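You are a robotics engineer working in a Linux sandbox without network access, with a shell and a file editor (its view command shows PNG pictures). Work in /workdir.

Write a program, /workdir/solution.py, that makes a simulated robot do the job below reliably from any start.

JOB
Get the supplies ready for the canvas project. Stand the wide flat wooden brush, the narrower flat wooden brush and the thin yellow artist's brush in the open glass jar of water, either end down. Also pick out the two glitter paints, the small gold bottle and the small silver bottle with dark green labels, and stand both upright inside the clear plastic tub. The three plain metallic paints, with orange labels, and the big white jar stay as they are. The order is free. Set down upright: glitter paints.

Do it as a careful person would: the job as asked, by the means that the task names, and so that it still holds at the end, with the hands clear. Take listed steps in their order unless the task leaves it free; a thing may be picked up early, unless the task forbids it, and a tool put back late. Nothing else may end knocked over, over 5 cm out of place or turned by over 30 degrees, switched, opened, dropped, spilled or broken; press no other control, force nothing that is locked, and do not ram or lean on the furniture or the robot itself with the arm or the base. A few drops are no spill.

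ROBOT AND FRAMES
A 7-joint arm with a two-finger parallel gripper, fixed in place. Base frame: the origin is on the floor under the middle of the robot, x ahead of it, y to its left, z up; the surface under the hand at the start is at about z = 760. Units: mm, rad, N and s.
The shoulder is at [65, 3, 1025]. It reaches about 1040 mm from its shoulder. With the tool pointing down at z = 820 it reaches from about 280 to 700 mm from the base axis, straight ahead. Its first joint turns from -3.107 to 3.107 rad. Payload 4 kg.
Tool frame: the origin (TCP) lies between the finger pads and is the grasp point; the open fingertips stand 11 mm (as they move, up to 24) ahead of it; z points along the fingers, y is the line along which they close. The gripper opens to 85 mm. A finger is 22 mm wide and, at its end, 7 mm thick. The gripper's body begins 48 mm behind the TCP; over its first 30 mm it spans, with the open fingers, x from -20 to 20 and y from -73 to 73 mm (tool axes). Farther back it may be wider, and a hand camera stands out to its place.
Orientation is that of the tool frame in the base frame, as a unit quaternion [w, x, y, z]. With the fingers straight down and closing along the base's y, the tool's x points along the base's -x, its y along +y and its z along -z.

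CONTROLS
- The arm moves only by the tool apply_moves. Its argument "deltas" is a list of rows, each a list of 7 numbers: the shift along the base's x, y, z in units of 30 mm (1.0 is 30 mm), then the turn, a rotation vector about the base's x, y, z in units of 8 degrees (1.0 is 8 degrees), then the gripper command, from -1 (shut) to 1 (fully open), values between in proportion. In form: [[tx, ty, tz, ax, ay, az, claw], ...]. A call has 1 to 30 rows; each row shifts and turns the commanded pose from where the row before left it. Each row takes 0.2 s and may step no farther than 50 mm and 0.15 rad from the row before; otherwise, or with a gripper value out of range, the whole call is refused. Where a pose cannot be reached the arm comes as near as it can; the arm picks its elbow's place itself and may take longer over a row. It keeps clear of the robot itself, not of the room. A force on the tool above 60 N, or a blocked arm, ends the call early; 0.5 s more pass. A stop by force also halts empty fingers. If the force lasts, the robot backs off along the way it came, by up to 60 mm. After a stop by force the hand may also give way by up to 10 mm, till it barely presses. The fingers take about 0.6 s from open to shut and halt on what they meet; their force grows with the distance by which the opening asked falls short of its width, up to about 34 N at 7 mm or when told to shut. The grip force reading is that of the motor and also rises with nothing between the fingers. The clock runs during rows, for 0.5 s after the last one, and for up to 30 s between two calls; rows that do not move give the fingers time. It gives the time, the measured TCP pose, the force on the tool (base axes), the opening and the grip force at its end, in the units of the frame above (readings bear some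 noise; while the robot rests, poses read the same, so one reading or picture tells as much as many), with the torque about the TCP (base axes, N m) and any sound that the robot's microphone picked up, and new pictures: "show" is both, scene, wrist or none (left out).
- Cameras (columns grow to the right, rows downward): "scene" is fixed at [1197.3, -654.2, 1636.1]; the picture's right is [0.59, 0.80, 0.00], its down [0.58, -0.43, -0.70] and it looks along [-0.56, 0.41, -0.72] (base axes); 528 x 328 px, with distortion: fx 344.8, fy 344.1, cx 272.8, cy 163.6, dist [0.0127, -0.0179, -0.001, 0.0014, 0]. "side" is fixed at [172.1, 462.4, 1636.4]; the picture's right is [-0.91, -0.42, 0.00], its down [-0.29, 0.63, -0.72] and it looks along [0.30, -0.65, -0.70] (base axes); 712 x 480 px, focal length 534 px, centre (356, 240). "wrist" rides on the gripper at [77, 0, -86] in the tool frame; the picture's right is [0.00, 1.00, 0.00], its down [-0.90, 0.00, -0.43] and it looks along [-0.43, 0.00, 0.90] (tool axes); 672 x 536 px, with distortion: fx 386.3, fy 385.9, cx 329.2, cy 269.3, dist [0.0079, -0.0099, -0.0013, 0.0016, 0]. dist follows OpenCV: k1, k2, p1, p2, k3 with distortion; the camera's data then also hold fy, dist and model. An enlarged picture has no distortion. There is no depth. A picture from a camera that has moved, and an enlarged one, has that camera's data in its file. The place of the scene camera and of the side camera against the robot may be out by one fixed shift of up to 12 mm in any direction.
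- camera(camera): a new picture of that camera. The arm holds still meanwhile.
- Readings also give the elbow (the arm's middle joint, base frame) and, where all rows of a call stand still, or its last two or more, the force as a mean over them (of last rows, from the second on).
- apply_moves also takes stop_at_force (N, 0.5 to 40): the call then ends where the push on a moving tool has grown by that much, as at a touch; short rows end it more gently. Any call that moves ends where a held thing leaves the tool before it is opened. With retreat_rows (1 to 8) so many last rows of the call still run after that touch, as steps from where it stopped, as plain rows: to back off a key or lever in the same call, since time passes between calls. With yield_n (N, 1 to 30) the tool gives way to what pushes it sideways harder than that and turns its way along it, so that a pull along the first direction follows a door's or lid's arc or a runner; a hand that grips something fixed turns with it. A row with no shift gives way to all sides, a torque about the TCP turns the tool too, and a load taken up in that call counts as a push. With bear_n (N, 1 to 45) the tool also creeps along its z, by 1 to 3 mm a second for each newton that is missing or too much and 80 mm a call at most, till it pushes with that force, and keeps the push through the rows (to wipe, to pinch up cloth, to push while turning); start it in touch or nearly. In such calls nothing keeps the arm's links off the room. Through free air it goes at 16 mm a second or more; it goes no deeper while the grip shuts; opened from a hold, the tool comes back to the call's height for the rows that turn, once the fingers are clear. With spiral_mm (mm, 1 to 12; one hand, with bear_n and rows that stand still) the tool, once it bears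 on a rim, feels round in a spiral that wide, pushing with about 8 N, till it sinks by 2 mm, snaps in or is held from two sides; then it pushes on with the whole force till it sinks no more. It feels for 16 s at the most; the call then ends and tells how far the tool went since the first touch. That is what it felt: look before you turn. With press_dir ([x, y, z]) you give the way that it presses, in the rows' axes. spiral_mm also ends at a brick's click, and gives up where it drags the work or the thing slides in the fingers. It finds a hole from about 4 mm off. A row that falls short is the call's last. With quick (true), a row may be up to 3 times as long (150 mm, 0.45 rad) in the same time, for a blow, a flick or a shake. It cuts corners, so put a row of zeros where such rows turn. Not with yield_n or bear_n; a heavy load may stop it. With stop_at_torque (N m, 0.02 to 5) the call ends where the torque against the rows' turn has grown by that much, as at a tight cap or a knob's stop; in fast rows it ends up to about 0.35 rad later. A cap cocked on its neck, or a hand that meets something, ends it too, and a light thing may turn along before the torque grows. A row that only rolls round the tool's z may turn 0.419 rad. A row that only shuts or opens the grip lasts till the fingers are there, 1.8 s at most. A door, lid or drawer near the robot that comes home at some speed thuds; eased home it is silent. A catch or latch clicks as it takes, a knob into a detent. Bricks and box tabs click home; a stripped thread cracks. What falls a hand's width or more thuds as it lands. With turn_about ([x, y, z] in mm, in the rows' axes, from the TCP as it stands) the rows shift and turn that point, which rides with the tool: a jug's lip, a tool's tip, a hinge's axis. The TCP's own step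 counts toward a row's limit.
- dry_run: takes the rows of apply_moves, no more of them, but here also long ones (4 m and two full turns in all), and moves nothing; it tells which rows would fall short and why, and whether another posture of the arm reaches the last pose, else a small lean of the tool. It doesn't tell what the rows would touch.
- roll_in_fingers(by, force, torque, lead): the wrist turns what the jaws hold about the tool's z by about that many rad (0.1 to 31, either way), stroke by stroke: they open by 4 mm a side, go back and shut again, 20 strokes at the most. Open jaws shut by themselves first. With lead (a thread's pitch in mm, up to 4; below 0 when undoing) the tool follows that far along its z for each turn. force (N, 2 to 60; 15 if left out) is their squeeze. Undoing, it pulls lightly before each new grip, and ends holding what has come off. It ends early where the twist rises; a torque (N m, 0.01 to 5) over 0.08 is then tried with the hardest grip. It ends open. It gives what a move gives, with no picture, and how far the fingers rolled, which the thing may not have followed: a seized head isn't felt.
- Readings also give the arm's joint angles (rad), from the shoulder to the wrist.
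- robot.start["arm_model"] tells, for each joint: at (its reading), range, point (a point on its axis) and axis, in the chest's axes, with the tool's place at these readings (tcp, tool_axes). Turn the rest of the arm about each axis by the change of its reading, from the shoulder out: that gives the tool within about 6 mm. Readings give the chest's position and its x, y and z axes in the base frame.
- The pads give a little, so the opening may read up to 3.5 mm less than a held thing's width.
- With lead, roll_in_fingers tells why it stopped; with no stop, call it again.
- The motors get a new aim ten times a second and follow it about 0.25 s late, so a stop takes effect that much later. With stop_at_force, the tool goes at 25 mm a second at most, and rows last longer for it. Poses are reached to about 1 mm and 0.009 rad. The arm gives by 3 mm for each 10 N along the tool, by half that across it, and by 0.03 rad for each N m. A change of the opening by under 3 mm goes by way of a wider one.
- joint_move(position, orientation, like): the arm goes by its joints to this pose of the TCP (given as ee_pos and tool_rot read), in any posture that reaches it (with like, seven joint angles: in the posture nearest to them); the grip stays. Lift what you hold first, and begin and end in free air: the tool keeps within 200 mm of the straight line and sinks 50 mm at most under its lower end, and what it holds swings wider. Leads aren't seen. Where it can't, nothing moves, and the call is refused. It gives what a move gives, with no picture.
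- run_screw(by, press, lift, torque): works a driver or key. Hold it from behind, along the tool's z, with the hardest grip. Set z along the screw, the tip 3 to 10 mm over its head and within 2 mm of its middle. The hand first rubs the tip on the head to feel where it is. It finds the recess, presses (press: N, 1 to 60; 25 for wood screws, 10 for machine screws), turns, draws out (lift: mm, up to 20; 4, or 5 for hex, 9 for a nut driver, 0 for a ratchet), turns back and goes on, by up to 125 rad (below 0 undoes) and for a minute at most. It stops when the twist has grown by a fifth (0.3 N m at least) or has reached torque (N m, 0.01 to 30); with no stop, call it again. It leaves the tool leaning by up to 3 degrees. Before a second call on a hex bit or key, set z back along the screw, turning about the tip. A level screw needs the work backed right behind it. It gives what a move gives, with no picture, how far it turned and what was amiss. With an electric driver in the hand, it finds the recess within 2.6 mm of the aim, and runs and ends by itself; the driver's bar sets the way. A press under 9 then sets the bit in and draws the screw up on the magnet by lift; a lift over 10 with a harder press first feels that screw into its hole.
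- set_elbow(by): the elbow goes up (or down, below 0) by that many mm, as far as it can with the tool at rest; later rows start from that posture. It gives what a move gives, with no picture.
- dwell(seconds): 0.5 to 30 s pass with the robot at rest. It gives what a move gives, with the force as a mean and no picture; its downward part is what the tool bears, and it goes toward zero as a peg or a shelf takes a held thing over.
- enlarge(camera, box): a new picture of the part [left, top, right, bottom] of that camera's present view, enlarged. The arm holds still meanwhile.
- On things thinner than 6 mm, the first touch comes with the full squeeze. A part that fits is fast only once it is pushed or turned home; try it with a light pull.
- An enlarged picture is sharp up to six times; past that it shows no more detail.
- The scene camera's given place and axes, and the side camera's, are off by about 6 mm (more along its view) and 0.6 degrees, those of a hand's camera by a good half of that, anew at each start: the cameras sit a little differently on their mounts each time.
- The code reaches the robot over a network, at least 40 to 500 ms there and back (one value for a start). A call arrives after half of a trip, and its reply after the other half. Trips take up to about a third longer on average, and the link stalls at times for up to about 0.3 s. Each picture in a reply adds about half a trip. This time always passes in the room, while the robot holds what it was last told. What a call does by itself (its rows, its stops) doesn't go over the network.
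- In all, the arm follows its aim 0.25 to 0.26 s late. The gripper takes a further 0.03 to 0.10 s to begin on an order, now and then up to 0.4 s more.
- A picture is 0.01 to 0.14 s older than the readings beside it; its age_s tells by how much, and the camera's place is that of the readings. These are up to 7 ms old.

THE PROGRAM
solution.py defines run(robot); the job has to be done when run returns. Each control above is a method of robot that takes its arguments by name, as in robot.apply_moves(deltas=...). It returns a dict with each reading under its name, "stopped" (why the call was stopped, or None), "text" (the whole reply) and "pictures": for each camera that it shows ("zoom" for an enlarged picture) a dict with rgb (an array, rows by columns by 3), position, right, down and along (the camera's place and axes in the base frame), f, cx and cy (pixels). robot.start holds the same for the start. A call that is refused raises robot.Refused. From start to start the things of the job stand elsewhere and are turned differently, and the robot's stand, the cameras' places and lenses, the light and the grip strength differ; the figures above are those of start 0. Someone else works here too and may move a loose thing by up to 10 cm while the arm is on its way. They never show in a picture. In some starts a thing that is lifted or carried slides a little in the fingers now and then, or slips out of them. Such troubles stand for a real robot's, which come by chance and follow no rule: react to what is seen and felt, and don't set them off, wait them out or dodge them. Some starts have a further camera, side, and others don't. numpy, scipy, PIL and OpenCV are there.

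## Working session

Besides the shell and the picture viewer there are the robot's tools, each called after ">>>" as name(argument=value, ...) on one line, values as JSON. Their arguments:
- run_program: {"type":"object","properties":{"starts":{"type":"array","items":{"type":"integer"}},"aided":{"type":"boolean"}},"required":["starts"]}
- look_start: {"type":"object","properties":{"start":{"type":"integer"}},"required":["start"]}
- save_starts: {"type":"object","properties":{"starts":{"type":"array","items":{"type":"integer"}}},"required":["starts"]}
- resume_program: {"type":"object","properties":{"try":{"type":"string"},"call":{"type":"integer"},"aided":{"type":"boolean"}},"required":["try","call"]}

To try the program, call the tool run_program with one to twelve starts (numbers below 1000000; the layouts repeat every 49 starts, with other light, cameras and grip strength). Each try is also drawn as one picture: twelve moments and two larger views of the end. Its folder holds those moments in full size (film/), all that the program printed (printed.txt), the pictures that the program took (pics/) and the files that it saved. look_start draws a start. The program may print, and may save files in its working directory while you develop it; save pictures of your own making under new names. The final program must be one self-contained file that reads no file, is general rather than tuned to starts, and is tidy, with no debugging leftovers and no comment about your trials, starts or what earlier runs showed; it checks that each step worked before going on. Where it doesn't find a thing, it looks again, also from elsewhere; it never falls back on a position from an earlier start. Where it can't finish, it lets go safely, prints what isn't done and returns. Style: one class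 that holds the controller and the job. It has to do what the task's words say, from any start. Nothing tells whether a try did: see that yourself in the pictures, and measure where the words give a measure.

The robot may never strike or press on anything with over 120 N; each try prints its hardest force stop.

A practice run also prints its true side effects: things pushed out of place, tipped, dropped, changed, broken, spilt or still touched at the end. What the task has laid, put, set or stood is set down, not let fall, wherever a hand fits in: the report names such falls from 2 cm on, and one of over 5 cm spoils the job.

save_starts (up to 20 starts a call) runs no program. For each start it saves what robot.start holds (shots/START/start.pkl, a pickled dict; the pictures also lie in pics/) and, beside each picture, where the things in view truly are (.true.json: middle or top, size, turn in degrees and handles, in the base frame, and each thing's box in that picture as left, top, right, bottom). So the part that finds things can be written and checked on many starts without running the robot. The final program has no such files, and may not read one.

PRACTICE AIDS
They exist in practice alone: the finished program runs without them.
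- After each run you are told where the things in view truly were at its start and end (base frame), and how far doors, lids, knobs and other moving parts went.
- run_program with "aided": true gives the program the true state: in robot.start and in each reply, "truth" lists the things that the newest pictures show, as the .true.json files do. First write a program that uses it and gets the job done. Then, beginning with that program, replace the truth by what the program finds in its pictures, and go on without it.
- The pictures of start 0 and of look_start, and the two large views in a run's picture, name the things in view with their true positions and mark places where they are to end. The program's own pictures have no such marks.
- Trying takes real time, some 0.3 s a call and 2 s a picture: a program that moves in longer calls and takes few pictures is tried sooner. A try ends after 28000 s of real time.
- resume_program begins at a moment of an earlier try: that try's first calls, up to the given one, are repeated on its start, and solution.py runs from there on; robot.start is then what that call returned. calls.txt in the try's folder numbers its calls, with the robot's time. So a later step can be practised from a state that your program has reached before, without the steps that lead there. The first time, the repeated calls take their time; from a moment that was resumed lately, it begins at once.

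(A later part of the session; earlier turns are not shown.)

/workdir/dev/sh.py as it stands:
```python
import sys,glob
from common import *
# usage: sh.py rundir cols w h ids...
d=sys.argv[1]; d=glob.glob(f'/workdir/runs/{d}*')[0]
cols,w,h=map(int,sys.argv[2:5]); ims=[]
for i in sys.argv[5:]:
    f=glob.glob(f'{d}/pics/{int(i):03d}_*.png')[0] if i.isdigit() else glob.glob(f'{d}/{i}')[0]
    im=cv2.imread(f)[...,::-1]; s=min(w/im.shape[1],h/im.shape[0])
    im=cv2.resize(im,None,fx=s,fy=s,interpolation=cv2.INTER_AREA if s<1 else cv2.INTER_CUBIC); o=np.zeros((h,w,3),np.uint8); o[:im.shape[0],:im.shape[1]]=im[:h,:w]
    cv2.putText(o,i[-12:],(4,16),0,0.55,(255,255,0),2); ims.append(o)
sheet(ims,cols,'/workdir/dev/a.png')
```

View /workdir/dev/a.png

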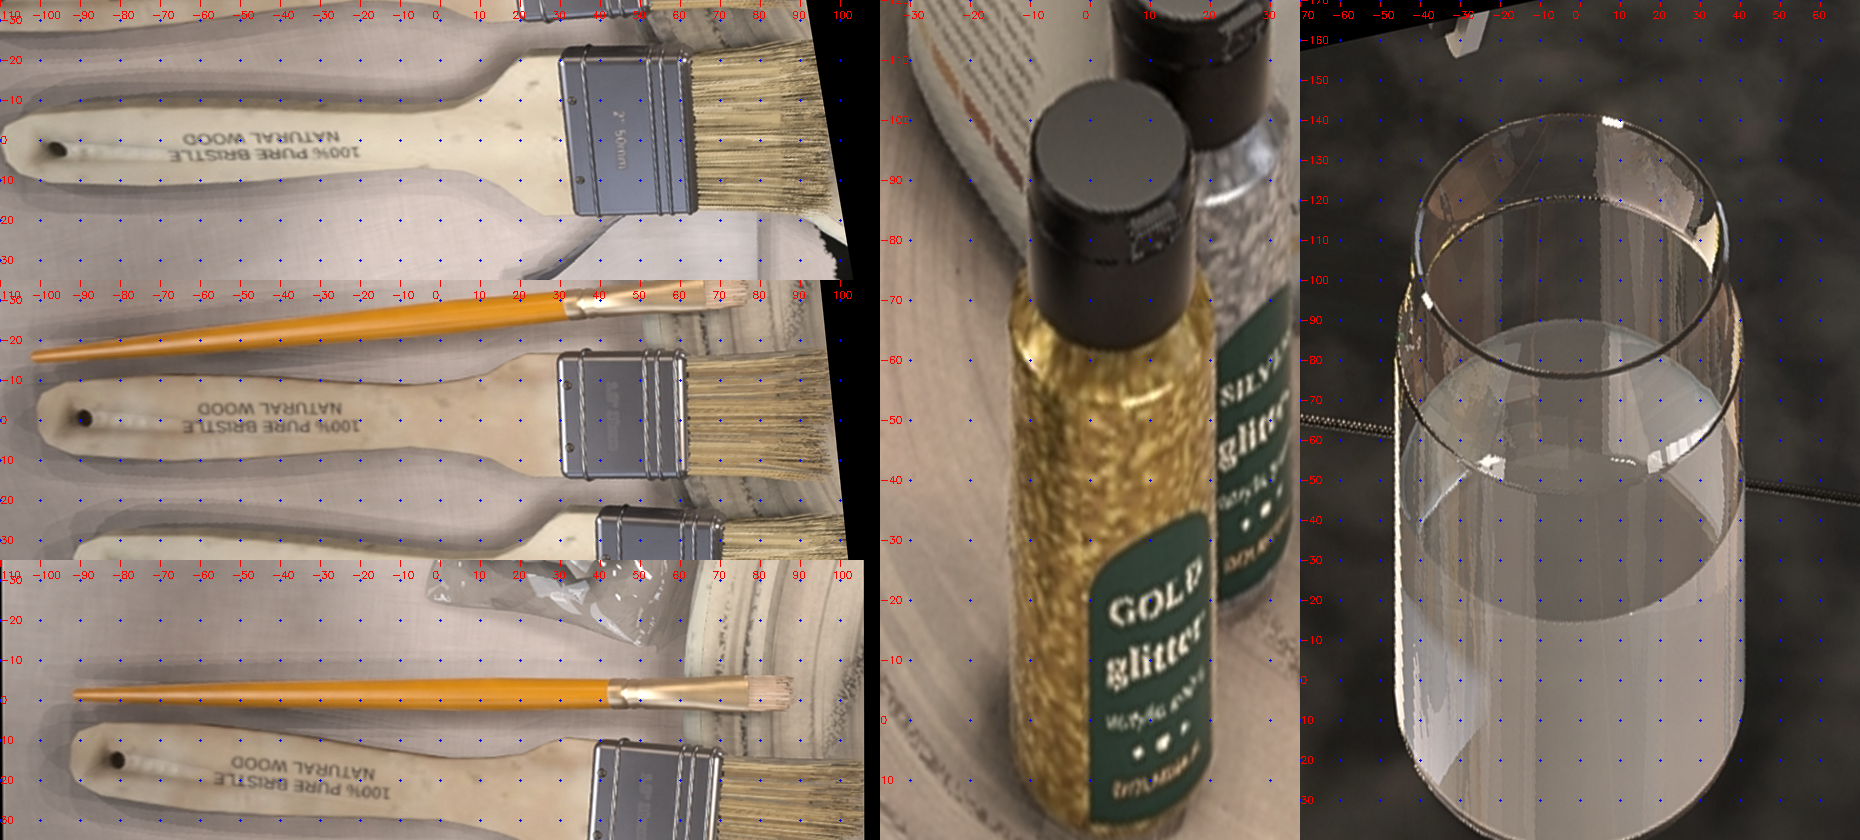

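```bash
cd /workdir; cat > dev/base.py <<'E'
import numpy as np, cv2, pickle
from scipy.spatial.transform import Rotation as Rot
UP=np.array([0,0,1.]); rad=np.radians
def unit(v): v=np.asarray(v,float); return v/np.linalg.norm(v)
def hd(az): return np.array([np.cos(az),np.sin(az),0])
def frame(az,pitch,roll=0.0):
    z=hd(az)*np.cos(pitch)-UP*np.sin(pitch); x=hd(az)*np.sin(pitch)+UP*np.cos(pitch)
    return np.column_stack([x,np.cross(z,x),z])@Rot.from_rotvec([0,0,roll]).as_matrix()
def quat(R):
    q=Rot.from_matrix(R).as_quat(); return [q[3],q[0],q[1],q[2]]
def mat(q): return Rot.from_quat([q[1],q[2],q[3],q[0]]).as_matrix()
CAM=np.array([77.,0,-86]); SH=np.array([62,0,1025.])
def tipahead(w): return np.interp(w,[0,20,40,60,85],[24,23.5,22,18.5,11])
class B:
    def __init__(s,robot):
        s.r=robot; s.T={}; s.take(robot.start); s.claw=1.0; s.n=0; s.ap=s.p.copy(); s.aR=s.R.copy()
    def take(s,r):
        if 'ee_pos' in r: s.last=r; s.p=np.array(r['ee_pos'],float); s.R=mat(r['tool_rot'])
        for t in r.get('truth') or []: s.T[t['name']]=t
        return r
    def jm(s,p,R,like=None):
        kw={} if like is None else {'like':list(map(float,like))}
        r=s.take(s.r.joint_move(position=list(map(float,p)),orientation=list(map(float,quat(R))),**kw)); s.rep('jm',p); return r
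    def rep(s,tag,p):
        r=s.last; print(tag,np.round(p,1),'->',r['ee_pos'],'q',np.round(r['joint angles'],1),'w',r['width'],'g',r['grip_force'],'F',r['wrist_force'],'t',r['clock'],r['stopped'] or '',r.get('sound') or '')
    def go(s,p,R=None,step=35,turn=0.11,hold=2,fix=0,**kw):
        p=np.asarray(p,float); R=s.R if R is None else R
        d=p-s.p; w=Rot.from_matrix(R@s.R.T).as_rotvec()
        n=int(max(1,np.ceil(np.linalg.norm(d)/step),np.ceil(np.linalg.norm(w)/turn)))
        rows=[list(d/n/30)+list(w/n/np.radians(8))+[s.claw]]*n+[[0]*6+[s.claw]]*hold
        for i in range(0,len(rows),30):
            r=s.take(s.r.apply_moves(deltas=rows[i:i+30],**kw))
            if r['stopped']: break
        s.rep('go',p)
        if fix and not r['stopped'] and np.linalg.norm(p-s.p)>0.4: return s.go(p,R,fix=fix-1)
        return r
    def grip(s,w,n=3):
        s.claw=float(np.clip(w/42.5-1,-1,1)); r=s.take(s.r.apply_moves(deltas=[[0]*6+[s.claw]]*n)); s.rep('grip',[w]); return r
    def pic(s,cam='wrist',box=None):
        if box is None: return s.take(s.r.camera(camera=cam))['pictures'][cam]
        return s.take(s.r.enlarge(camera=cam,box=[int(b) for b in box]))['pictures']['zoom']
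    def tell(s,n,cam='wrist'):
        s.pic(cam); t=s.T[n]; print('   TRUE',n,t['centre'],t['yaw'],t['tilt'],t['foot_top_z'],'in tool',np.round((np.array(t['centre'])-s.p)@s.R,1)); return t
def proj(c,P):
    d=np.asarray(P,float)-c['position']; z=d@c['along']
    return np.stack([c['cx']+c['f']*(d@c['right'])/z,c['cy']+c.get('fy',c['f'])*(d@c['down'])/z],-1)
def boxat(c,P,half):
    u=proj(c,P); h=half*c['f']/((np.asarray(P)-c['position'])@c['along']); return [u[0]-h,u[1]-h*.75,u[0]+h,u[1]+h*.75]
def ease(p,R):
    w=p-309.5*R[:,2]-SH; d=np.linalg.norm(w)
    if d>722 or d<290: return -1
    a=np.arccos((421**2+d*d-314**2)/(2*421*d)); u=w/d; up=unit(UP-u*u[2]); e=421*(np.cos(a)*u+np.sin(a)*up)
    return min(1.95-np.arccos(unit(w-e)@R[:,2]),(722-d)/100,(d-290)/150)
E
cat dev/base.py > solution.py; cat >> solution.py <<'E'
def run(robot):
    b=B(robot)
    print(robot.dry_run(deltas=[[20,0,0,0,0,0,1],[0,0,0,0,-6,0,1]]))
    st=np.array(b.T['round display stand']['centre']); az=np.arctan2(st[1],st[0])
    R=frame(az,rad(64.6))
    b.jm(hd(az)*660+UP*1000,R,[az,0.3,0,1.3,0,1.3,0]); b.pic()
    for k,(n,width,L) in enumerate([('wide chip brush',43,97),('narrow chip brush',32,97),('yellow artist brush',8,90)]):
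      for attempt in range(2):
        t=b.tell(n); y=rad(t['yaw']); pit=rad(26); a=hd(y)*np.cos(pit)+UP*np.sin(pit)
        R=frame(y,rad(72)); s=36; g=np.array(t['centre'])+a*s; op=width+(2 if k<2 else 10)
        depth=tipahead(width)-8; tcp=g-R[:,2]*depth
        b.grip(op); b.go(tcp-R[:,2]*60+UP*40,R); b.go(tcp-R[:,2]*25,R,fix=2); t2=b.tell(n)
        if np.linalg.norm(np.array(t2['centre'])-t['centre'])>2: b.go(b.p+UP*80); continue
        b.go(tcp,R,step=4,stop_at_force=4); b.pic(); b.grip(0); b.tell(n)
        foot=(g-a*(L+s)-b.p)@b.R
        b.go(b.p+UP*60,step=15); b.tell(n); b.go(b.p+UP*110-hd(y)*80); b.tell(n)
        if b.last['width']<3: continue
        jar=np.array(b.T['rinsing jar']['centre']); ja=np.arctan2(jar[1],jar[0])
        lean=rad(12); pitch=rad(90)-(rad(180)-rad(72)-pit)+lean
        opts=[(ease(jar+UP*80,frame(ja+d,pitch)),ja+d) for d in rad(np.arange(-100,1,10))]; print(np.round(opts,2).tolist())
        u=max(opts)[1]; R=frame(u,pitch); off=[8,-14,-28][k]
        tip=np.array([jar[0],jar[1],765])+hd(u)*off; hover=tip-R@foot+UP*140
        b.go(hover-hd(u)*60,R); b.tell(n,'scene'); b.tell(n)
        jar2=np.array(b.T['rinsing jar']['centre']); print('JAR',jar,jar2); tip[:2]+=(jar2-jar)[:2]
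        shift=hd(u)*(off+10) if k==0 else 0*UP
        b.go(tip-R@foot+UP*140-shift,R,fix=1); b.go(tip-R@foot+UP*20,R,step=8,stop_at_force=3)
        if not b.last['stopped']: b.go(tip-R@foot-UP*12,R,step=3,stop_at_force=2)
        b.tell(n); b.grip(width+12); b.tell(n); b.go(b.p-R[:,2]*70,step=15); b.tell(n); b.go(b.p+UP*130); 
        b.pic('side',boxat(robot.start['pictures']['side'],jar2+UP*40,170))
        b.go(hd(az)*640+UP*1030,frame(az,rad(64.6))); break
    b.grip(85)
    for k,n in enumerate(['gold glitter paint bottle','silver glitter paint bottle']):
      for attempt in range(2):
        b.go(hd(az)*760+UP*1050,frame(az,rad(45)))
        t=b.tell(n); c=np.array(t['centre']); ba=np.arctan2(c[1],c[0])+(rad(-35) if k==0 else 0); g=c+UP*36
        for pitch in range(65,20,-5):
            R=frame(ba,rad(pitch))
            if ease(g+UP*70,R)>0: break
        print('pitch',pitch)
        tcp=g-R[:,2]*8
        b.grip(36); b.go(tcp+UP*90,R); b.go(tcp+UP*35,R,fix=1); t2=b.tell(n)
        if np.linalg.norm(np.array(t2['centre'])-t['centre'])>2: b.go(b.p+UP*80); continue
        b.go(tcp,R,step=5,stop_at_force=4); b.grip(0); b.tell(n); b.go(tcp+UP*85,R,step=15); b.tell(n)
        tub=np.array(b.T['clear mixing tub']['centre']); g2=tub+hd(az)*[22,-22][k]; g2[2]=g[2]
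        R2=frame(az,rad(pitch)); b.go(g2-R2[:,2]*8+UP*85,R2,step=15); b.tell(n); b.go(g2-R2[:,2]*8+UP*15,R2,step=10,stop_at_force=4); b.go(g2-R2[:,2]*8-UP*10,R2,step=3,stop_at_force=2)
        b.tell(n); b.grip(40); b.go(b.p+UP*80); b.tell(n); break
E
```

```text
(no output)
```

>>> run_program(starts=[0], aided=true)

```text
start 0: the program ran to its end; ended at 218 s after 147 calls; force stops 0; side effects: none; picture: runs/005_start0/film.png
truly, at the start (base frame, mm): wide chip brush middle [686.0, -132.0, 803.0], turned -10.0 degrees; rinsing jar middle [318.0, -446.0, 817.0], turned -110.0 degrees; round display stand middle [904.0, -66.0, 794.0], turned -90.0 degrees; narrow chip brush middle [682.0, -88.0, 806.0], turned -6.0 degrees; yellow artist brush middle [675.0, -64.0, 802.0], turned 0.0 degrees; gold glitter paint bottle middle [865.0, 43.0, 867.0], turned -93.0 degrees; clear mixing tub middle [843.0, -67.0, 854.0], turned -90.0 degrees; silver glitter paint bottle middle [889.0, 12.0, 867.0], turned -76.0 degrees; drop cloth middle [643.0, -90.0, 763.0]; zip bag middle [723.0, 32.0, 789.0]
truly, at the end (base frame, mm): wide chip brush middle [323.0, -462.0, 853.0], turned -121.0 degrees; rinsing jar middle [318.0, -446.0, 817.0], turned -111.0 degrees; round display stand middle [904.0, -66.0, 794.0], turned -90.0 degrees; narrow chip brush middle [318.0, -454.0, 854.0], turned -96.0 degrees; yellow artist brush middle [316.0, -443.0, 847.0], turned -114.0 degrees; gold glitter paint bottle middle [865.0, -67.0, 871.0], turned -65.0 degrees; clear mixing tub middle [843.0, -67.0, 854.0], turned -90.0 degrees; silver glitter paint bottle middle [821.0, -65.0, 871.0], turned -80.0 degrees; silver glitter paint flip lid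 middle [821.0, -65.0, 923.0], turned to -0.0 degrees (shut 0.0, open 150.0); black bottle cap middle [821.0, -65.0, 912.0], turned -80.0 degrees; gold glitter paint flip lid middle [865.0, -67.0, 923.0], turned to -0.0 degrees (shut 0.0, open 150.0); black bottle cap middle [865.0, -67.0, 912.0], turned -65.0 degrees; gold paint flip lid middle [911.0, -122.0, 919.0], turned to -0.0 degrees (shut 0.0, open 150.0); black bottle cap middle [911.0, -122.0, 908.0], turned -98.0 degrees; pearl paint flip lid middle [885.0, -168.0, 919.0], turned to -0.0 degrees (shut 0.0, open 150.0); black bottle cap middle [886.0, -168.0, 908.0], turned -86.0 degrees
truly, parts that move: gold glitter paint flip lid turns from 0 (shut) to 150 (open) degrees: -0 at the start, -0 to -0 on the way, -0 at the end; silver glitter paint flip lid turns from 0 (shut) to 150 (open) degrees: -0 at the start, -0 to -0 on the way, -0 at the end; pearl paint flip lid turns from 0 (shut) to 150 (open) degrees: -0 at the start, -0 to -0 on the way, -0 at the end; gold paint flip lid turns from 0 (shut) to 150 (open) degrees: -0 at the start, -0 to -0 on the way, -0 at the end
3  0.5  0.5  1.5 -0.7  0.4  0.6] w 39.6 g 0.2 F [-0.2, -0.1, 0.6] t 191.5  
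   TRUE silver glitter paint bottle [890.0, 13.0, 867.0] -77.0 0 [821.0, 913.0] in tool [-41.4 -76.4 217.7]
pitch 60
grip [36] -> [759.7, -55.3, 1049.3] q [ 0.3  0.5  0.5  1.5 -0.7  0.4  0.6] w 35.9 g 0.1 F [1.4, 0.1, 0.5] t 193.1  
go [886.   12.9 999.9] -> [884.7, 9.7, 1000.3] q [ 0.2  1.   0.6  0.5 -0.6  1.2  0.2] w 35.9 g 0.0 F [-0.5, 1.0, 0.1] t 195.4  
go [886.   12.9 944.9] -> [885.5, 12.6, 944.2] q [ 0.2  1.   0.6  0.7 -0.6  1.   0.2] w 35.9 g 0.1 F [-0.3, -0.1, 0.1] t 196.9  
go [886.   12.9 944.9] -> [884.9, 13.6, 944.9] q [ 0.2  1.   0.6  0.7 -0.6  1.   0.2] w 35.9 g 0.1 F [0.4, 0.2, 0.4] t 198.3  
   TRUE silver glitter paint bottle [890.0, 13.0, 867.0] -77.0 0 [821.0, 913.0] in tool [-34.4   0.5  70.1]
go [886.   12.9 909.9] -> [886.5, 15.0, 908.1] q [ 0.2  1.1  0.6  0.7 -0.7  0.9  0.3] w 35.9 g 0.0 F [0.1, 1.0, 0.2] t 201.1  
grip [0] -> [886.6, 14.9, 908.3] q [ 0.2  1.1  0.6  0.7 -0.7  0.9  0.3] w 33.2 g 33.5 F [-0.7, 0.0, 1.1] t 202.6  
   TRUE silver glitter paint bottle [890.0, 15.0, 867.0] -76.0 0 [821.0, 913.0] in tool [-17.6  -0.2  37.5]
go [886.   12.9 994.9] -> [885.3, 12.7, 993.8] q [ 0.2  1.   0.6  0.5 -0.6  1.1  0.2] w 33.2 g 33.8 F [0.6, -0.5, -0.7] t 205.2  
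   TRUE silver glitter paint bottle [889.0, 13.0, 952.0] -76.0 0 [906.0, 999.0] in tool [-17.9  -0.1  38. ]
go [817.1 -65.1 994.9] -> [818.4, -64.4, 996.2] q [ 0.2  0.8  0.6  1.  -0.6  1.   0.3] w 33.2 g 34.0 F [0.2, -0.1, -0.7] t 208.0  
   TRUE silver glitter paint bottle [822.0, -65.0, 955.0] -81.0 0 [909.0, 1001.0] in tool [-17.3   0.3  37.6]
go [817.1 -65.1 924.9] -> [816.6, -65.8, 925.7] q [ 0.2  0.9  0.6  1.1 -0.7  0.8  0.4] w 33.2 g 33.0 F [0.2, 0.4, -0.7] t 212.4  
go [817.1 -65.1 899.9] -> [817.0, -64.3, 912.3] q [ 0.2  0.9  0.6  1.1 -0.7  0.7  0.4] w 33.2 g 33.7 F [0.3, 0.0, 1.2] t 214.3 stopped in row 6: the force on the tool changed by as much as was asked; the commanded pose now lies on the row's line, as far along as the tool got 
   TRUE silver glitter paint bottle [821.0, -65.0, 871.0] -80.0 0 [825.0, 917.0] in tool [-17.4   0.5  37.7]
grip [40] -> [817.0, -64.3, 912.2] q [ 0.2  0.9  0.6  1.1 -0.7  0.7  0.4] w 40.0 g 0.1 F [0.5, 0.2, -0.8] t 216.1  
go [817.  -64.3 992.2] -> [818.3, -64.4, 989.9] q [ 0.2  0.8  0.6  1.  -0.6  0.9  0.3] w 40.0 g 0.0 F [0.0, -0.4, 0.1] t 217.8  
   TRUE silver glitter paint bottle [821.0, -65.0, 871.0] -80.0 0 [825.0, 917.0] in tool [-57.6   0.5 104. ]
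```

View /workdir/runs/005_start0/film.png

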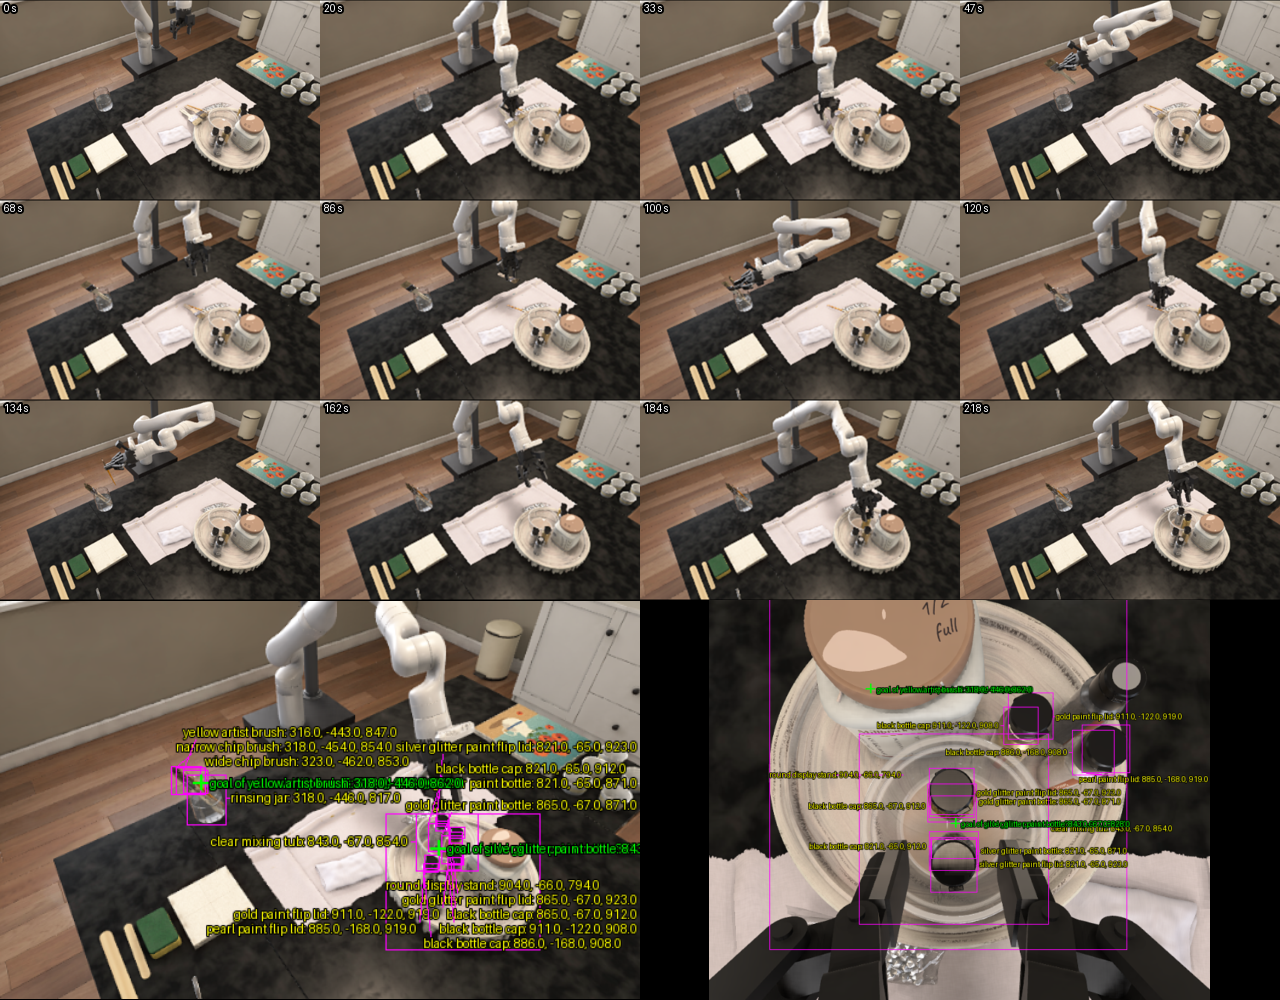

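```bash
cd /workdir; head -75 runs/005_start0/printed.txt | sed 's/stopped in row/STOP/; s/: the force on the tool.*//' | cut -c1-330 | grep -v "^grip\|^jm" | sed 's/q \[[^]]*\]//' ; ls runs/005_start0/pics | grep png | tr '\n' ' '
```

```text
{'stopped': None, 'text': 'would fall short: row 1, 2 (row 1: joint 1, 6 at its end (1 is at the shoulder); short by 331.0 mm and 0.0 rad; no clear posture reaches the last pose from here; it does with the tool turned by [0.0, -0.524, 0.0] rad about the base axes)', 'would fall short': 'row 1, 2 (row 1: joint 1, 6 at its end (1 
   TRUE wide chip brush [686.0, -132.0, 803.0] -10.0 29 [754.0, 852.0] in tool [-53.5  81.2 191.9]
go [ 695.5 -133.7  928.7] -> [696.4, -135.5, 927.7]  w 45.2 g 0.0 F [0.8, 0.8, 0.0] t 11.4  
go [ 706.2 -135.6  855.4] -> [707.3, -134.9, 855.7]  w 45.2 g 0.2 F [0.6, -0.4, -0.5] t 13.1  
go [ 706.2 -135.6  855.4] -> [705.0, -135.2, 854.9]  w 45.2 g 0.0 F [-0.5, 0.1, -0.4] t 14.4  
go [ 706.2 -135.6  855.4] -> [706.3, -135.0, 855.4]  w 45.2 g 0.0 F [0.0, -0.5, 0.4] t 15.7  
   TRUE wide chip brush [686.0, -132.0, 803.0] -10.0 29 [754.0, 852.0] in tool [-35.6   0.7  43.6]
go [ 713.8 -136.9  831.6] -> [709.7, -135.8, 844.6]  w 45.2 g 0.0 F [-1.7, -0.2, 1.6] t 17.8 STOP 6
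   TRUE wide chip brush [679.0, -145.0, 798.0] -19.0 27 [754.0, 842.0] in tool [-42.6  14.5  35.4]
go [ 710.5 -136.1  905. ] -> [708.4, -134.9, 903.6]  w 0.0 g 27.1 F [0.1, 0.2, -0.4] t 22.1  
   TRUE wide chip brush [676.0, -150.0, 780.0] -21.0 67 [746.0, 814.0] in tool [-66.2  21.2 108.3]
go [ 629.6 -121.  1013.6] -> [628.2, -123.7, 1014.1]  w 0.0 g 28.1 F [-0.5, 0.9, -0.2] t 24.4  
   TRUE wide chip brush [676.0, -150.0, 780.0] -21.0 67 [746.0, 814.0] in tool [-23.6  18.9 238.5]
   TRUE wide chip brush [676.0, -150.0, 780.0] -21.0 67 [746.0, 814.0] in tool [-23.6  18.9 238.5]
go [ 685.  -153.5  905.7] -> [686.4, -154.0, 904.4]  w 45.5 g 0.2 F [-0.3, -0.3, -0.7] t 28.6  
go [ 695.1 -157.3  832.4] -> [696.5, -155.2, 832.1]  w 45.5 g 0.1 F [0.0, 0.2, -0.3] t 30.3  
go [ 695.1 -157.3  832.4] -> [695.4, -157.1, 833.0]  w 45.5 g 0.1 F [-0.2, -0.3, -0.6] t 31.6  
go [ 695.1 -157.3  832.4] -> [695.2, -156.8, 832.8]  w 45.5 g 0.1 F [0.2, -0.3, 0.2] t 32.9  
   TRUE wide chip brush [676.0, -150.0, 780.0] -21.0 67 [746.0, 814.0] in tool [-35.8   0.   43.9]
go [ 702.3 -160.1  808.6] -> [702.4, -160.7, 808.3]  w 45.5 g 0.0 F [-0.2, 0.0, 0.4] t 35.7  
   TRUE wide chip brush [676.0, -150.0, 780.0] -21.0 90 [746.0, 815.0] in tool [-35.8  -0.5  18.1]
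go [ 702.3 -160.6  868.4] -> [702.6, -159.9, 866.8]  w 8.0 g 34.1 F [0.6, -0.4, 0.1] t 40.0  
   TRUE wide chip brush [676.0, -150.0, 839.0] -21.0 91 [805.0, 874.0] in tool [-35.6   0.4  17.7]
go [ 627.9 -131.2  976.8] -> [625.5, -132.4, 979.3]  w 8.0 g 34.3 F [-0.1, 0.2, -1.7] t 42.2  
   TRUE wide chip brush [599.0, -122.0, 952.0] -21.0 90 [917.0, 986.0] in tool [-35.5  -0.1  17.2]
[[0.23, -2.7], [0.38, -2.52], [0.51, -2.35], [0.63, -2.17], [0.72, -2.0], [0.52, -1.82], [0.2, -1.65], [-1.0, -1.47], [-1.0, -1.3], [-1.0, -1.13], [-1.0, -0.95]]
go [ 332.6 -412.9 1039.6] -> [336.4, -410.1, 1037.9]  w 8.0 g 34.1 F [0.3, -0.2, -1.7] t 47.1  
   TRUE wide chip brush [335.0, -414.0, 998.0] -114.0 90 [903.0, 1093.0] in tool [-36.1  -0.3  17.5]
   TRUE wide chip brush [335.0, -414.0, 998.0] -114.0 90 [903.0, 1093.0] in tool [-36.1  -0.3  17.5]
JAR [ 318. -446.  817.] [ 318. -446.  817.]
go [ 315.1 -451.1 1039.6] -> [316.7, -450.4, 1038.3]  w 8.0 g 34.2 F [0.5, 0.5, -0.2] t 49.2  
go [ 315.1 -451.1 1039.6] -> [314.9, -451.7, 1039.5]  w 8.0 g 33.9 F [-0.7, 0.5, 0.1] t 50.5  
go [ 307.7 -467.5  919.6] -> [304.5, -469.8, 921.9]  w 8.0 g 33.6 F [-0.4, 0.5, 0.7] t 56.3 STOP 18
   TRUE wide chip brush [303.0, -473.0, 882.0] -115.0 90 [787.0, 977.0] in tool [-36.2   0.1  17.1]
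   TRUE wide chip brush [310.0, -461.0, 870.0] -114.0 89 [776.0, 965.0] in tool [-52.3  -1.3   8.4]
go [ 331.8 -409.9  945.9] -> [330.9, -408.5, 944.9]  w 55.3 g 0.2 F [-0.2, 0.6, -0.3] t 60.8  
   TRUE wide chip brush [310.0, -461.0, 870.0] -114.0 89 [776.0, 965.0] in tool [-50.7  -2.8  78.9]
go [ 330.9 -408.5 1074.9] -> [331.3, -411.0, 1073.5]  w 55.3 g 0.1 F [-0.5, -0.7, -0.3] t 63.0  
go [ 638.3  -46.6 1030. ] -> [638.8, -45.2, 1031.1]  w 55.3 g 0.1 F [0.4, 0.4, 0.2] t 68.3  
   TRUE narrow chip brush [671.0, -92.0, 803.0] -10.0 26 [758.0, 848.0] in tool [-66.7  44.4 221. ]
go [680.2 -93.6 929.7] -> [681.8, -94.2, 928.5]  w 33.6 g 0.0 F [-0.6, -0.1, -0.1] t 72.2  
go [690.8 -95.5 856.4] -> [690.4, -93.8, 856.8]  w 33.6 g 0.1 F [-0.8, 0.2, 0.5] t 73.9  
go [690.8 -95.5 856.4] -> [690.2, -95.8, 856.9]  w 33.6 g 0.1 F [0.1, -0.7, -0.1] t 75.2  
go [690.8 -95.5 856.4] -> [691.7, -95.7, 856.8]  w 33.6 g 0.1 F [-1.0, -0.6, -0.6] t 76.6  
   TRUE narrow chip brush [671.0, -92.0, 803.0] -10.0 26 [758.0, 848.0] in tool [-36.7   0.3  44.6]
go [698.4 -96.8 832.7] -> [698.0, -98.2, 834.3]  w 33.6 g 0.2 F [1.0, -1.0, -0.8] t 79.4  
   TRUE narrow chip brush [671.0, -93.0, 802.0] -11.0 26 [757.0, 847.0] in tool [-36.2  -0.4  22.3]
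go [698.1 -98.2 894.3] -> [698.8, -97.8, 893.4]  w 32.8 g 33.2 F [0.6, 0.0, 0.2] t 83.4  
   TRUE narrow chip brush [672.0, -93.0, 861.0] -11.0 26 [816.0, 906.0] in tool [-35.9  -0.1  22.5]
go [ 620.   -83.9 1003.4] -> [619.6, -82.7, 1004.7]  w 32.8 g 34.0 F [-0.2, 0.4, -0.1] t 85.8  
   TRUE narrow chip brush [592.0, -77.0, 972.0] -11.0 26 [927.0, 1017.0] in tool [-36.8  -0.8  22.5]
[[0.23, -2.7], [0.38, -2.52], [0.51, -2.35], [0.63, -2.17], [0.72, -2.0], [0.52, -1.82], [0.2, -1.65], [-1.0, -1.47], [-1.0, -1.3], [-1.0, -1.13], [-1.0, -0.95]]
go [ 342.5 -389.4 1041.1] -> [342.6, -389.3, 1039.5]  w 32.8 g 33.7 F [-0.4, 0.7, 0.4] t 90.8  
   TRUE narrow chip brush [340.0, -397.0, 998.0] -117.0 76 [902.0, 1094.0] in tool [-36.4  -0.7  21.6]
   TRUE narrow chip brush [340.0, -397.0, 998.0] -117.0 76 [902.0, 1094.0] in tool [-36.4  -0.7  21.6]
JAR [ 318. -446.  817.] [ 318. -446.  817.]
go [ 317.6 -444.  1041.1] -> [319.8, -441.6, 1042.0]  w 32.8 g 33.8 F [0.0, -0.4, -0.2] t 92.9  
go [ 317.6 -444.  1041.1] -> [317.0, -445.5, 1040.8]  w 32.8 g 34.7 F [1.2, 0.1, -0.1] t 94.2  
go [ 317.6 -444.   921.1] -> [316.0, -444.7, 927.0]  w 32.8 g 33.7 F [0.2, -0.5, -0.5] t 99.8 STOP 16
   TRUE narrow chip brush [313.0, -452.0, 885.0] -116.0 76 [790.0, 981.0] in tool [-36.7  -0.4  21.9]
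   TRUE narrow chip brush [315.0, -452.0, 852.0] -103.0 63 [763.0, 941.0] in tool [-68.1  -2.1  32.6]
go [ 343.5 -384.8  951.1] -> [343.7, -384.6, 950.8]  w 44.4 g 0.0 F [0.6, 0.1, -0.2] t 104.1  
   TRUE narrow chip brush [315.0, -452.0, 852.0] -103.0 63 [763.0, 941.0] in tool [-67.6  -2.  102.8]
go [ 343.7 -384.6 1080.8] -> [342.1, -385.5, 1080.9]  w 44.4 g 0.1 F [-0.9, 0.6, -0.2] t 106.2  
go [ 638.3  -46.6 1030. ] -> [638.2, -45.4, 1027.6]  w 44.4 g 0.1 F [0.2, 0.0, -1.0] t 111.5  
   TRUE yellow artist brush [674.0, -64.0, 802.0] 0.0 26 [759.0, 846.0] in tool [-63.3  16.9 219.6]
000_scene.png 000_side.png 000_wrist.png 004_wrist.png 005_wrist.png 012_wrist.png 014_wrist.png 017_wrist.png 019_wrist.png 021_wrist.png 022_wrist.png 030_wrist.png 032_wrist.png 034_wrist.png 037_wrist.png 039_wrist.png 042_scene.png 043_wrist.png 048_wrist.png 050_wrist.png 052_wrist.png 055_zoom.png 058_wrist.png 065_wrist.png 068_wrist.png 070_wrist.png 072_wrist.png 075_wrist.png 077_scene.png 078_wrist.png 083_wrist.png 085_wrist.png 087_wrist.png 090_zoom.png 092_wrist.png 100_wrist.png 102_wrist.png 104_wrist.png 107_wrist.png 109_wrist.png 112_scene.png 113_wrist.png 119_wrist.png 121_wrist.png 123_wrist.png 126_zoom.png 131_wrist.png 136_wrist.png 140_wrist.png 142_wrist.png 144_wrist.png 148_wrist.png 151_wrist.png 153_wrist.png 159_wrist.png 162_wrist.png 164_wrist.png 167_wrist.png 170_wrist.png 173_wrist.png 
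```

```bash
cd /workdir; cat dev/base.py > solution.py; cat >> solution.py <<'E'
def run(robot):
    b=B(robot); R=frame(0,rad(70)); p=np.array([660,-100,900.])
    b.jm(p+UP*100,R,[0,0.3,0,1.3,0,1.3,0])
    cmd=p+UP*100
    def step(d,n=1,hold=0,**kw):
        nonlocal cmd
        d=np.array(d,float); cmd=cmd+d
        b.take(robot.apply_moves(deltas=[list(d/n/30)+[0,0,0,1]]*n+[[0]*6+[1]]*hold,**kw))
        print(d,n,hold,'err',np.round(b.p-cmd,1),np.round(Rot.from_matrix(b.R@R.T).as_rotvec()*1000,0),b.last['joint angles'][:3],b.last['clock'])
    step([0,0,0]); step([0,0,-100],4); step([0,0,0]); step([0,0,0],5); step([0,0,0],10)
    for d in [0.5,0.5,0.5,0.5,-0.5,-0.5,-0.5,-0.5,1,1,-1,-1,3,-3]: step([0,d,0],1,2)
    for i in range(4): step([2,0,-6],2,2)
    step([-8,0,24],2,2)
    step([8,0,-24],8,0,stop_at_force=3); step([0,0,0],3)
    step([0,100,100],4); step([0,0,0],5); step([0,-100,-100],4,5); step([0,0,0],5)
    b.take(robot.dwell(seconds=2)); print(b.p-cmd, b.last['wrist_force'], b.last['text'])
    b.take(robot.dwell(seconds=2)); print(b.p-cmd, b.last['wrist_force'], b.last['moment'])
    b.take(robot.dwell(seconds=5)); print(b.p-cmd, b.last['wrist_force'], b.last['moment'])
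    b.take(robot.dwell(seconds=5)); print(b.p-cmd, b.last['wrist_force'], b.last['moment'])
E
```

```text
(no output)
```

>>> run_program(starts=[1], aided=true)

```text
start 1: the program ran to its end; ended at 74 s after 35 calls; force stops 0; side effects: none; picture: runs/006_start1/film.png
truly, at the start (base frame, mm): wide chip brush middle [686.0, -182.0, 803.0], turned -10.0 degrees; rinsing jar middle [361.0, -558.0, 817.0], turned -79.0 degrees; round display stand middle [904.0, -116.0, 794.0], turned -90.0 degrees; narrow chip brush middle [682.0, -138.0, 806.0], turned -6.0 degrees; yellow artist brush middle [675.0, -114.0, 802.0], turned 0.0 degrees; gold glitter paint bottle middle [865.0, -7.0, 867.0], turned -93.0 degrees; clear mixing tub middle [843.0, -117.0, 854.0], turned -90.0 degrees; silver glitter paint bottle middle [889.0, -38.0, 867.0], turned -76.0 degrees
truly, at the end (base frame, mm): wide chip brush middle [686.0, -182.0, 803.0], turned -10.0 degrees; rinsing jar middle [361.0, -558.0, 817.0], turned -79.0 degrees; round display stand middle [904.0, -116.0, 794.0], turned -90.0 degrees; narrow chip brush middle [682.0, -138.0, 806.0], turned -6.0 degrees; yellow artist brush middle [675.0, -114.0, 802.0], turned 0.0 degrees; gold glitter paint bottle middle [865.0, -7.0, 867.0], turned -93.0 degrees; clear mixing tub middle [843.0, -117.0, 854.0], turned -90.0 degrees; silver glitter paint bottle middle [889.0, -38.0, 867.0], turned -76.0 degrees; drop cloth middle [643.0, -141.0, 763.0]; zip bag middle [723.0, -18.0, 789.0]; black bottle cap middle [865.0, -7.0, 908.0], turned -93.0 degrees; gold glitter paint flip lid middle [865.0, -7.0, 919.0], turned to -0.0 degrees (shut 0.0, open 150.0); black bottle cap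 middle [889.0, -38.0, 908.0], turned -76.0 degrees; silver glitter paint flip lid middle [889.0, -38.0, 919.0], turned to -0.0 degrees (shut 0.0, open 150.0); white rag middle [718.0, -301.0, 770.0]; pearl paint bottle middle [886.0, -218.0, 867.0], turned -86.0 degrees
truly, parts that move: gold glitter paint flip lid turns from 0 (shut) to 150 (open) degrees: -0 at the start, -0 to -0 on the way, -0 at the end; silver glitter paint flip lid turns from 0 (shut) to 150 (open) degrees: -0 at the start, -0 to -0 on the way, -0 at the end; pearl paint flip lid turns from 0 (shut) to 150 (open) degrees: -0 at the start, -0 to -0 on the way, -0 at the end; gold paint flip lid turns from 0 (shut) to 150 (open) degrees: -0 at the start, -0 to -0 on the way, -0 at the end
. ] 1 2 err [-1.4  1.  -1. ] [ 2. -1. -2.] [-0.08, 0.618, 0.192] 19.9
[0.  0.5 0. ] 1 2 err [-0.4  0.4 -0.3] [ 2. -1. -2.] [-0.08, 0.62, 0.194] 21.3
[0.  0.5 0. ] 1 2 err [-0.2  0.8 -0.4] [ 2. -1. -2.] [-0.077, 0.62, 0.194] 22.7
[ 0.  -0.5  0. ] 1 2 err [-0.5  0.1 -0.3] [ 2. -1. -2.] [-0.08, 0.62, 0.194] 24.1
[ 0.  -0.5  0. ] 1 2 err [-0.7 -0.1 -0.1] [ 2. -1. -2.] [-0.082, 0.618, 0.192] 25.5
[ 0.  -0.5  0. ] 1 2 err [ 0.2  0.2 -0.1] [ 2. -1. -2.] [-0.082, 0.621, 0.192] 26.9
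[ 0.  -0.5  0. ] 1 2 err [ 0.2 -0.3 -0.2] [ 2. -1. -2.] [-0.086, 0.621, 0.192] 28.3
[0. 1. 0.] 1 2 err [ 0.3 -0.6 -0.3] [ 2. -1. -2.] [-0.082, 0.621, 0.192] 29.7
[0. 1. 0.] 1 2 err [-0.5 -0.2  0. ] [ 2. -1. -2.] [-0.08, 0.618, 0.192] 31.1
[ 0. -1.  0.] 1 2 err [-0.7 -0.2 -0.5] [ 2. -1. -2.] [-0.082, 0.618, 0.192] 32.5
[ 0. -1.  0.] 1 2 err [-0.1 -0.5 -0.3] [ 2. -1. -2.] [-0.086, 0.621, 0.192] 33.9
[0. 3. 0.] 1 2 err [-0.8  0.  -0.3] [ 2. -1. -2.] [-0.077, 0.618, 0.192] 35.3
[ 0. -3.  0.] 1 2 err [-0.5 -0.5 -0.3] [ 2. -1. -2.] [-0.086, 0.62, 0.19] 36.7
[ 2.  0. -6.] 2 2 err [-0.2  0.6  0. ] [ 2. -1. -2.] [-0.086, 0.632, 0.188] 38.3
[ 2.  0. -6.] 2 2 err [-0.2  0.   0. ] [ 2. -1. -2.] [-0.087, 0.644, 0.183] 39.9
[ 2.  0. -6.] 2 2 err [-0.8 -0.3  0.2] [ 2. -1. -2.] [-0.091, 0.654, 0.18] 41.5
[ 2.  0. -6.] 2 2 err [-0.1  0.3  0.4] [ 2. -1. -2.] [-0.093, 0.667, 0.176] 43.1
[-8.  0. 24.] 2 2 err [0.1 0.3 1. ] [ 2. -1. -2.] [-0.086, 0.618, 0.188] 44.7
[  8.   0. -24.] 8 0 err [-0.2  0.6 -0.1] [ 2. -1. -2.] [-0.093, 0.668, 0.173] 47.1
[0. 0. 0.] 3 0 err [-0.2  0.5  0.2] [ 2. -1. -2.] [-0.093, 0.667, 0.173] 48.5
[  0. 100. 100.] 4 0 err [-1.5  0.1 -0.1] [ 3. -1. -4.] [0.19, 0.531, 0.311] 50.1
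[0. 0. 0.] 5 0 err [-1.5 -0.  -0.6] [ 4. -1. -1.] [0.187, 0.532, 0.307] 51.9
[   0. -100. -100.] 4 5 err [1.8 0.5 0.3] [ 4. -1. -1.] [-0.08, 0.672, 0.192] 54.5
[0. 0. 0.] 5 0 err [1.8 0.5 0.2] [ 4. -1. -1.] [-0.08, 0.672, 0.192] 56.3
[1.8 0.5 0.2] [-0.8, -1.2, 0.7] clock: 59.1
ee_pos: [669.8, -99.5, 876.2]
tool_rot: [-0.002, 0.985, -0.001, 0.174]
wrist_force: [-0.8, -1.2, 0.7]
mean force: [0.15, 0.14, -0.16]
moment: [0.01, -0.01, -0.03]
width: 85.1
grip_force: 0.0
joint angles: [-0.08, 0.672, 0.192, 1.546, -0.339, 0.614, 0.456]
elbow: [322.3, -28.0, 1350.8]
chest position: [0.1, -0.1, 1024.7]
chest axes: [[1.0, 0.0, 0.0], [0.0, 1.0, 0.0], [0.0, 0.0, 1.0]]
[1.8 0.5 0.2] [-0.3, 0.0, 0.3] [0.01, -0.02, -0.02]
[1.8 0.5 0.2] [-0.2, 0.0, 0.3] [-0.01, 0.0, 0.01]
[1.8 0.5 0.2] [0.3, -0.3, 0.3] [-0.01, 0.01, -0.03]
```

```bash
cd /workdir; head -14 runs/006*/printed.txt; cd dev; python3 sh.py 005 4 450 360 12 14 17 19 72 78 83 85 55 90 126 107
```

```text
jm [ 660. -100. 1000.] -> [660.5, -100.5, 1000.2] q [-0.1  0.5  0.2  1.4 -0.3  0.9  0.4] w 85.1 g 0.0 F [0.1, -0.4, 0.6] t 9.0  
[0. 0. 0.] 1 0 err [ 0.5 -0.4  0.4] [ 5.  3. -3.] [-0.052, 0.517, 0.25] 9.9
[   0.    0. -100.] 4 0 err [-1.6  1.  -0.7] [ 2. -3. -2.] [-0.082, 0.618, 0.192] 11.5
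[0. 0. 0.] 1 0 err [-1.6  1.  -1.2] [ 2. -1. -2.] [-0.082, 0.618, 0.192] 12.5
[0. 0. 0.] 5 0 err [-1.6  0.9 -1. ] [ 2. -1. -2.] [-0.082, 0.618, 0.192] 14.3
[0. 0. 0.] 10 0 err [-1.6  0.9 -1. ] [ 2. -1. -2.] [-0.082, 0.618, 0.192] 17.1
[0.  0.5 0. ] 1 2 err [-1.6  0.4 -1. ] [ 2. -1. -2.] [-0.082, 0.618, 0.192] 18.5
[0.  0.5 0. ] 1 2 err [-1.4  1.  -1. ] [ 2. -1. -2.] [-0.08, 0.618, 0.192] 19.9
[0.  0.5 0. ] 1 2 err [-0.4  0.4 -0.3] [ 2. -1. -2.] [-0.08, 0.62, 0.194] 21.3
[0.  0.5 0. ] 1 2 err [-0.2  0.8 -0.4] [ 2. -1. -2.] [-0.077, 0.62, 0.194] 22.7
[ 0.  -0.5  0. ] 1 2 err [-0.5  0.1 -0.3] [ 2. -1. -2.] [-0.08, 0.62, 0.194] 24.1
[ 0.  -0.5  0. ] 1 2 err [-0.7 -0.1 -0.1] [ 2. -1. -2.] [-0.082, 0.618, 0.192] 25.5
[ 0.  -0.5  0. ] 1 2 err [ 0.2  0.2 -0.1] [ 2. -1. -2.] [-0.082, 0.621, 0.192] 26.9
[ 0.  -0.5  0. ] 1 2 err [ 0.2 -0.3 -0.2] [ 2. -1. -2.] [-0.086, 0.621, 0.192] 28.3
```

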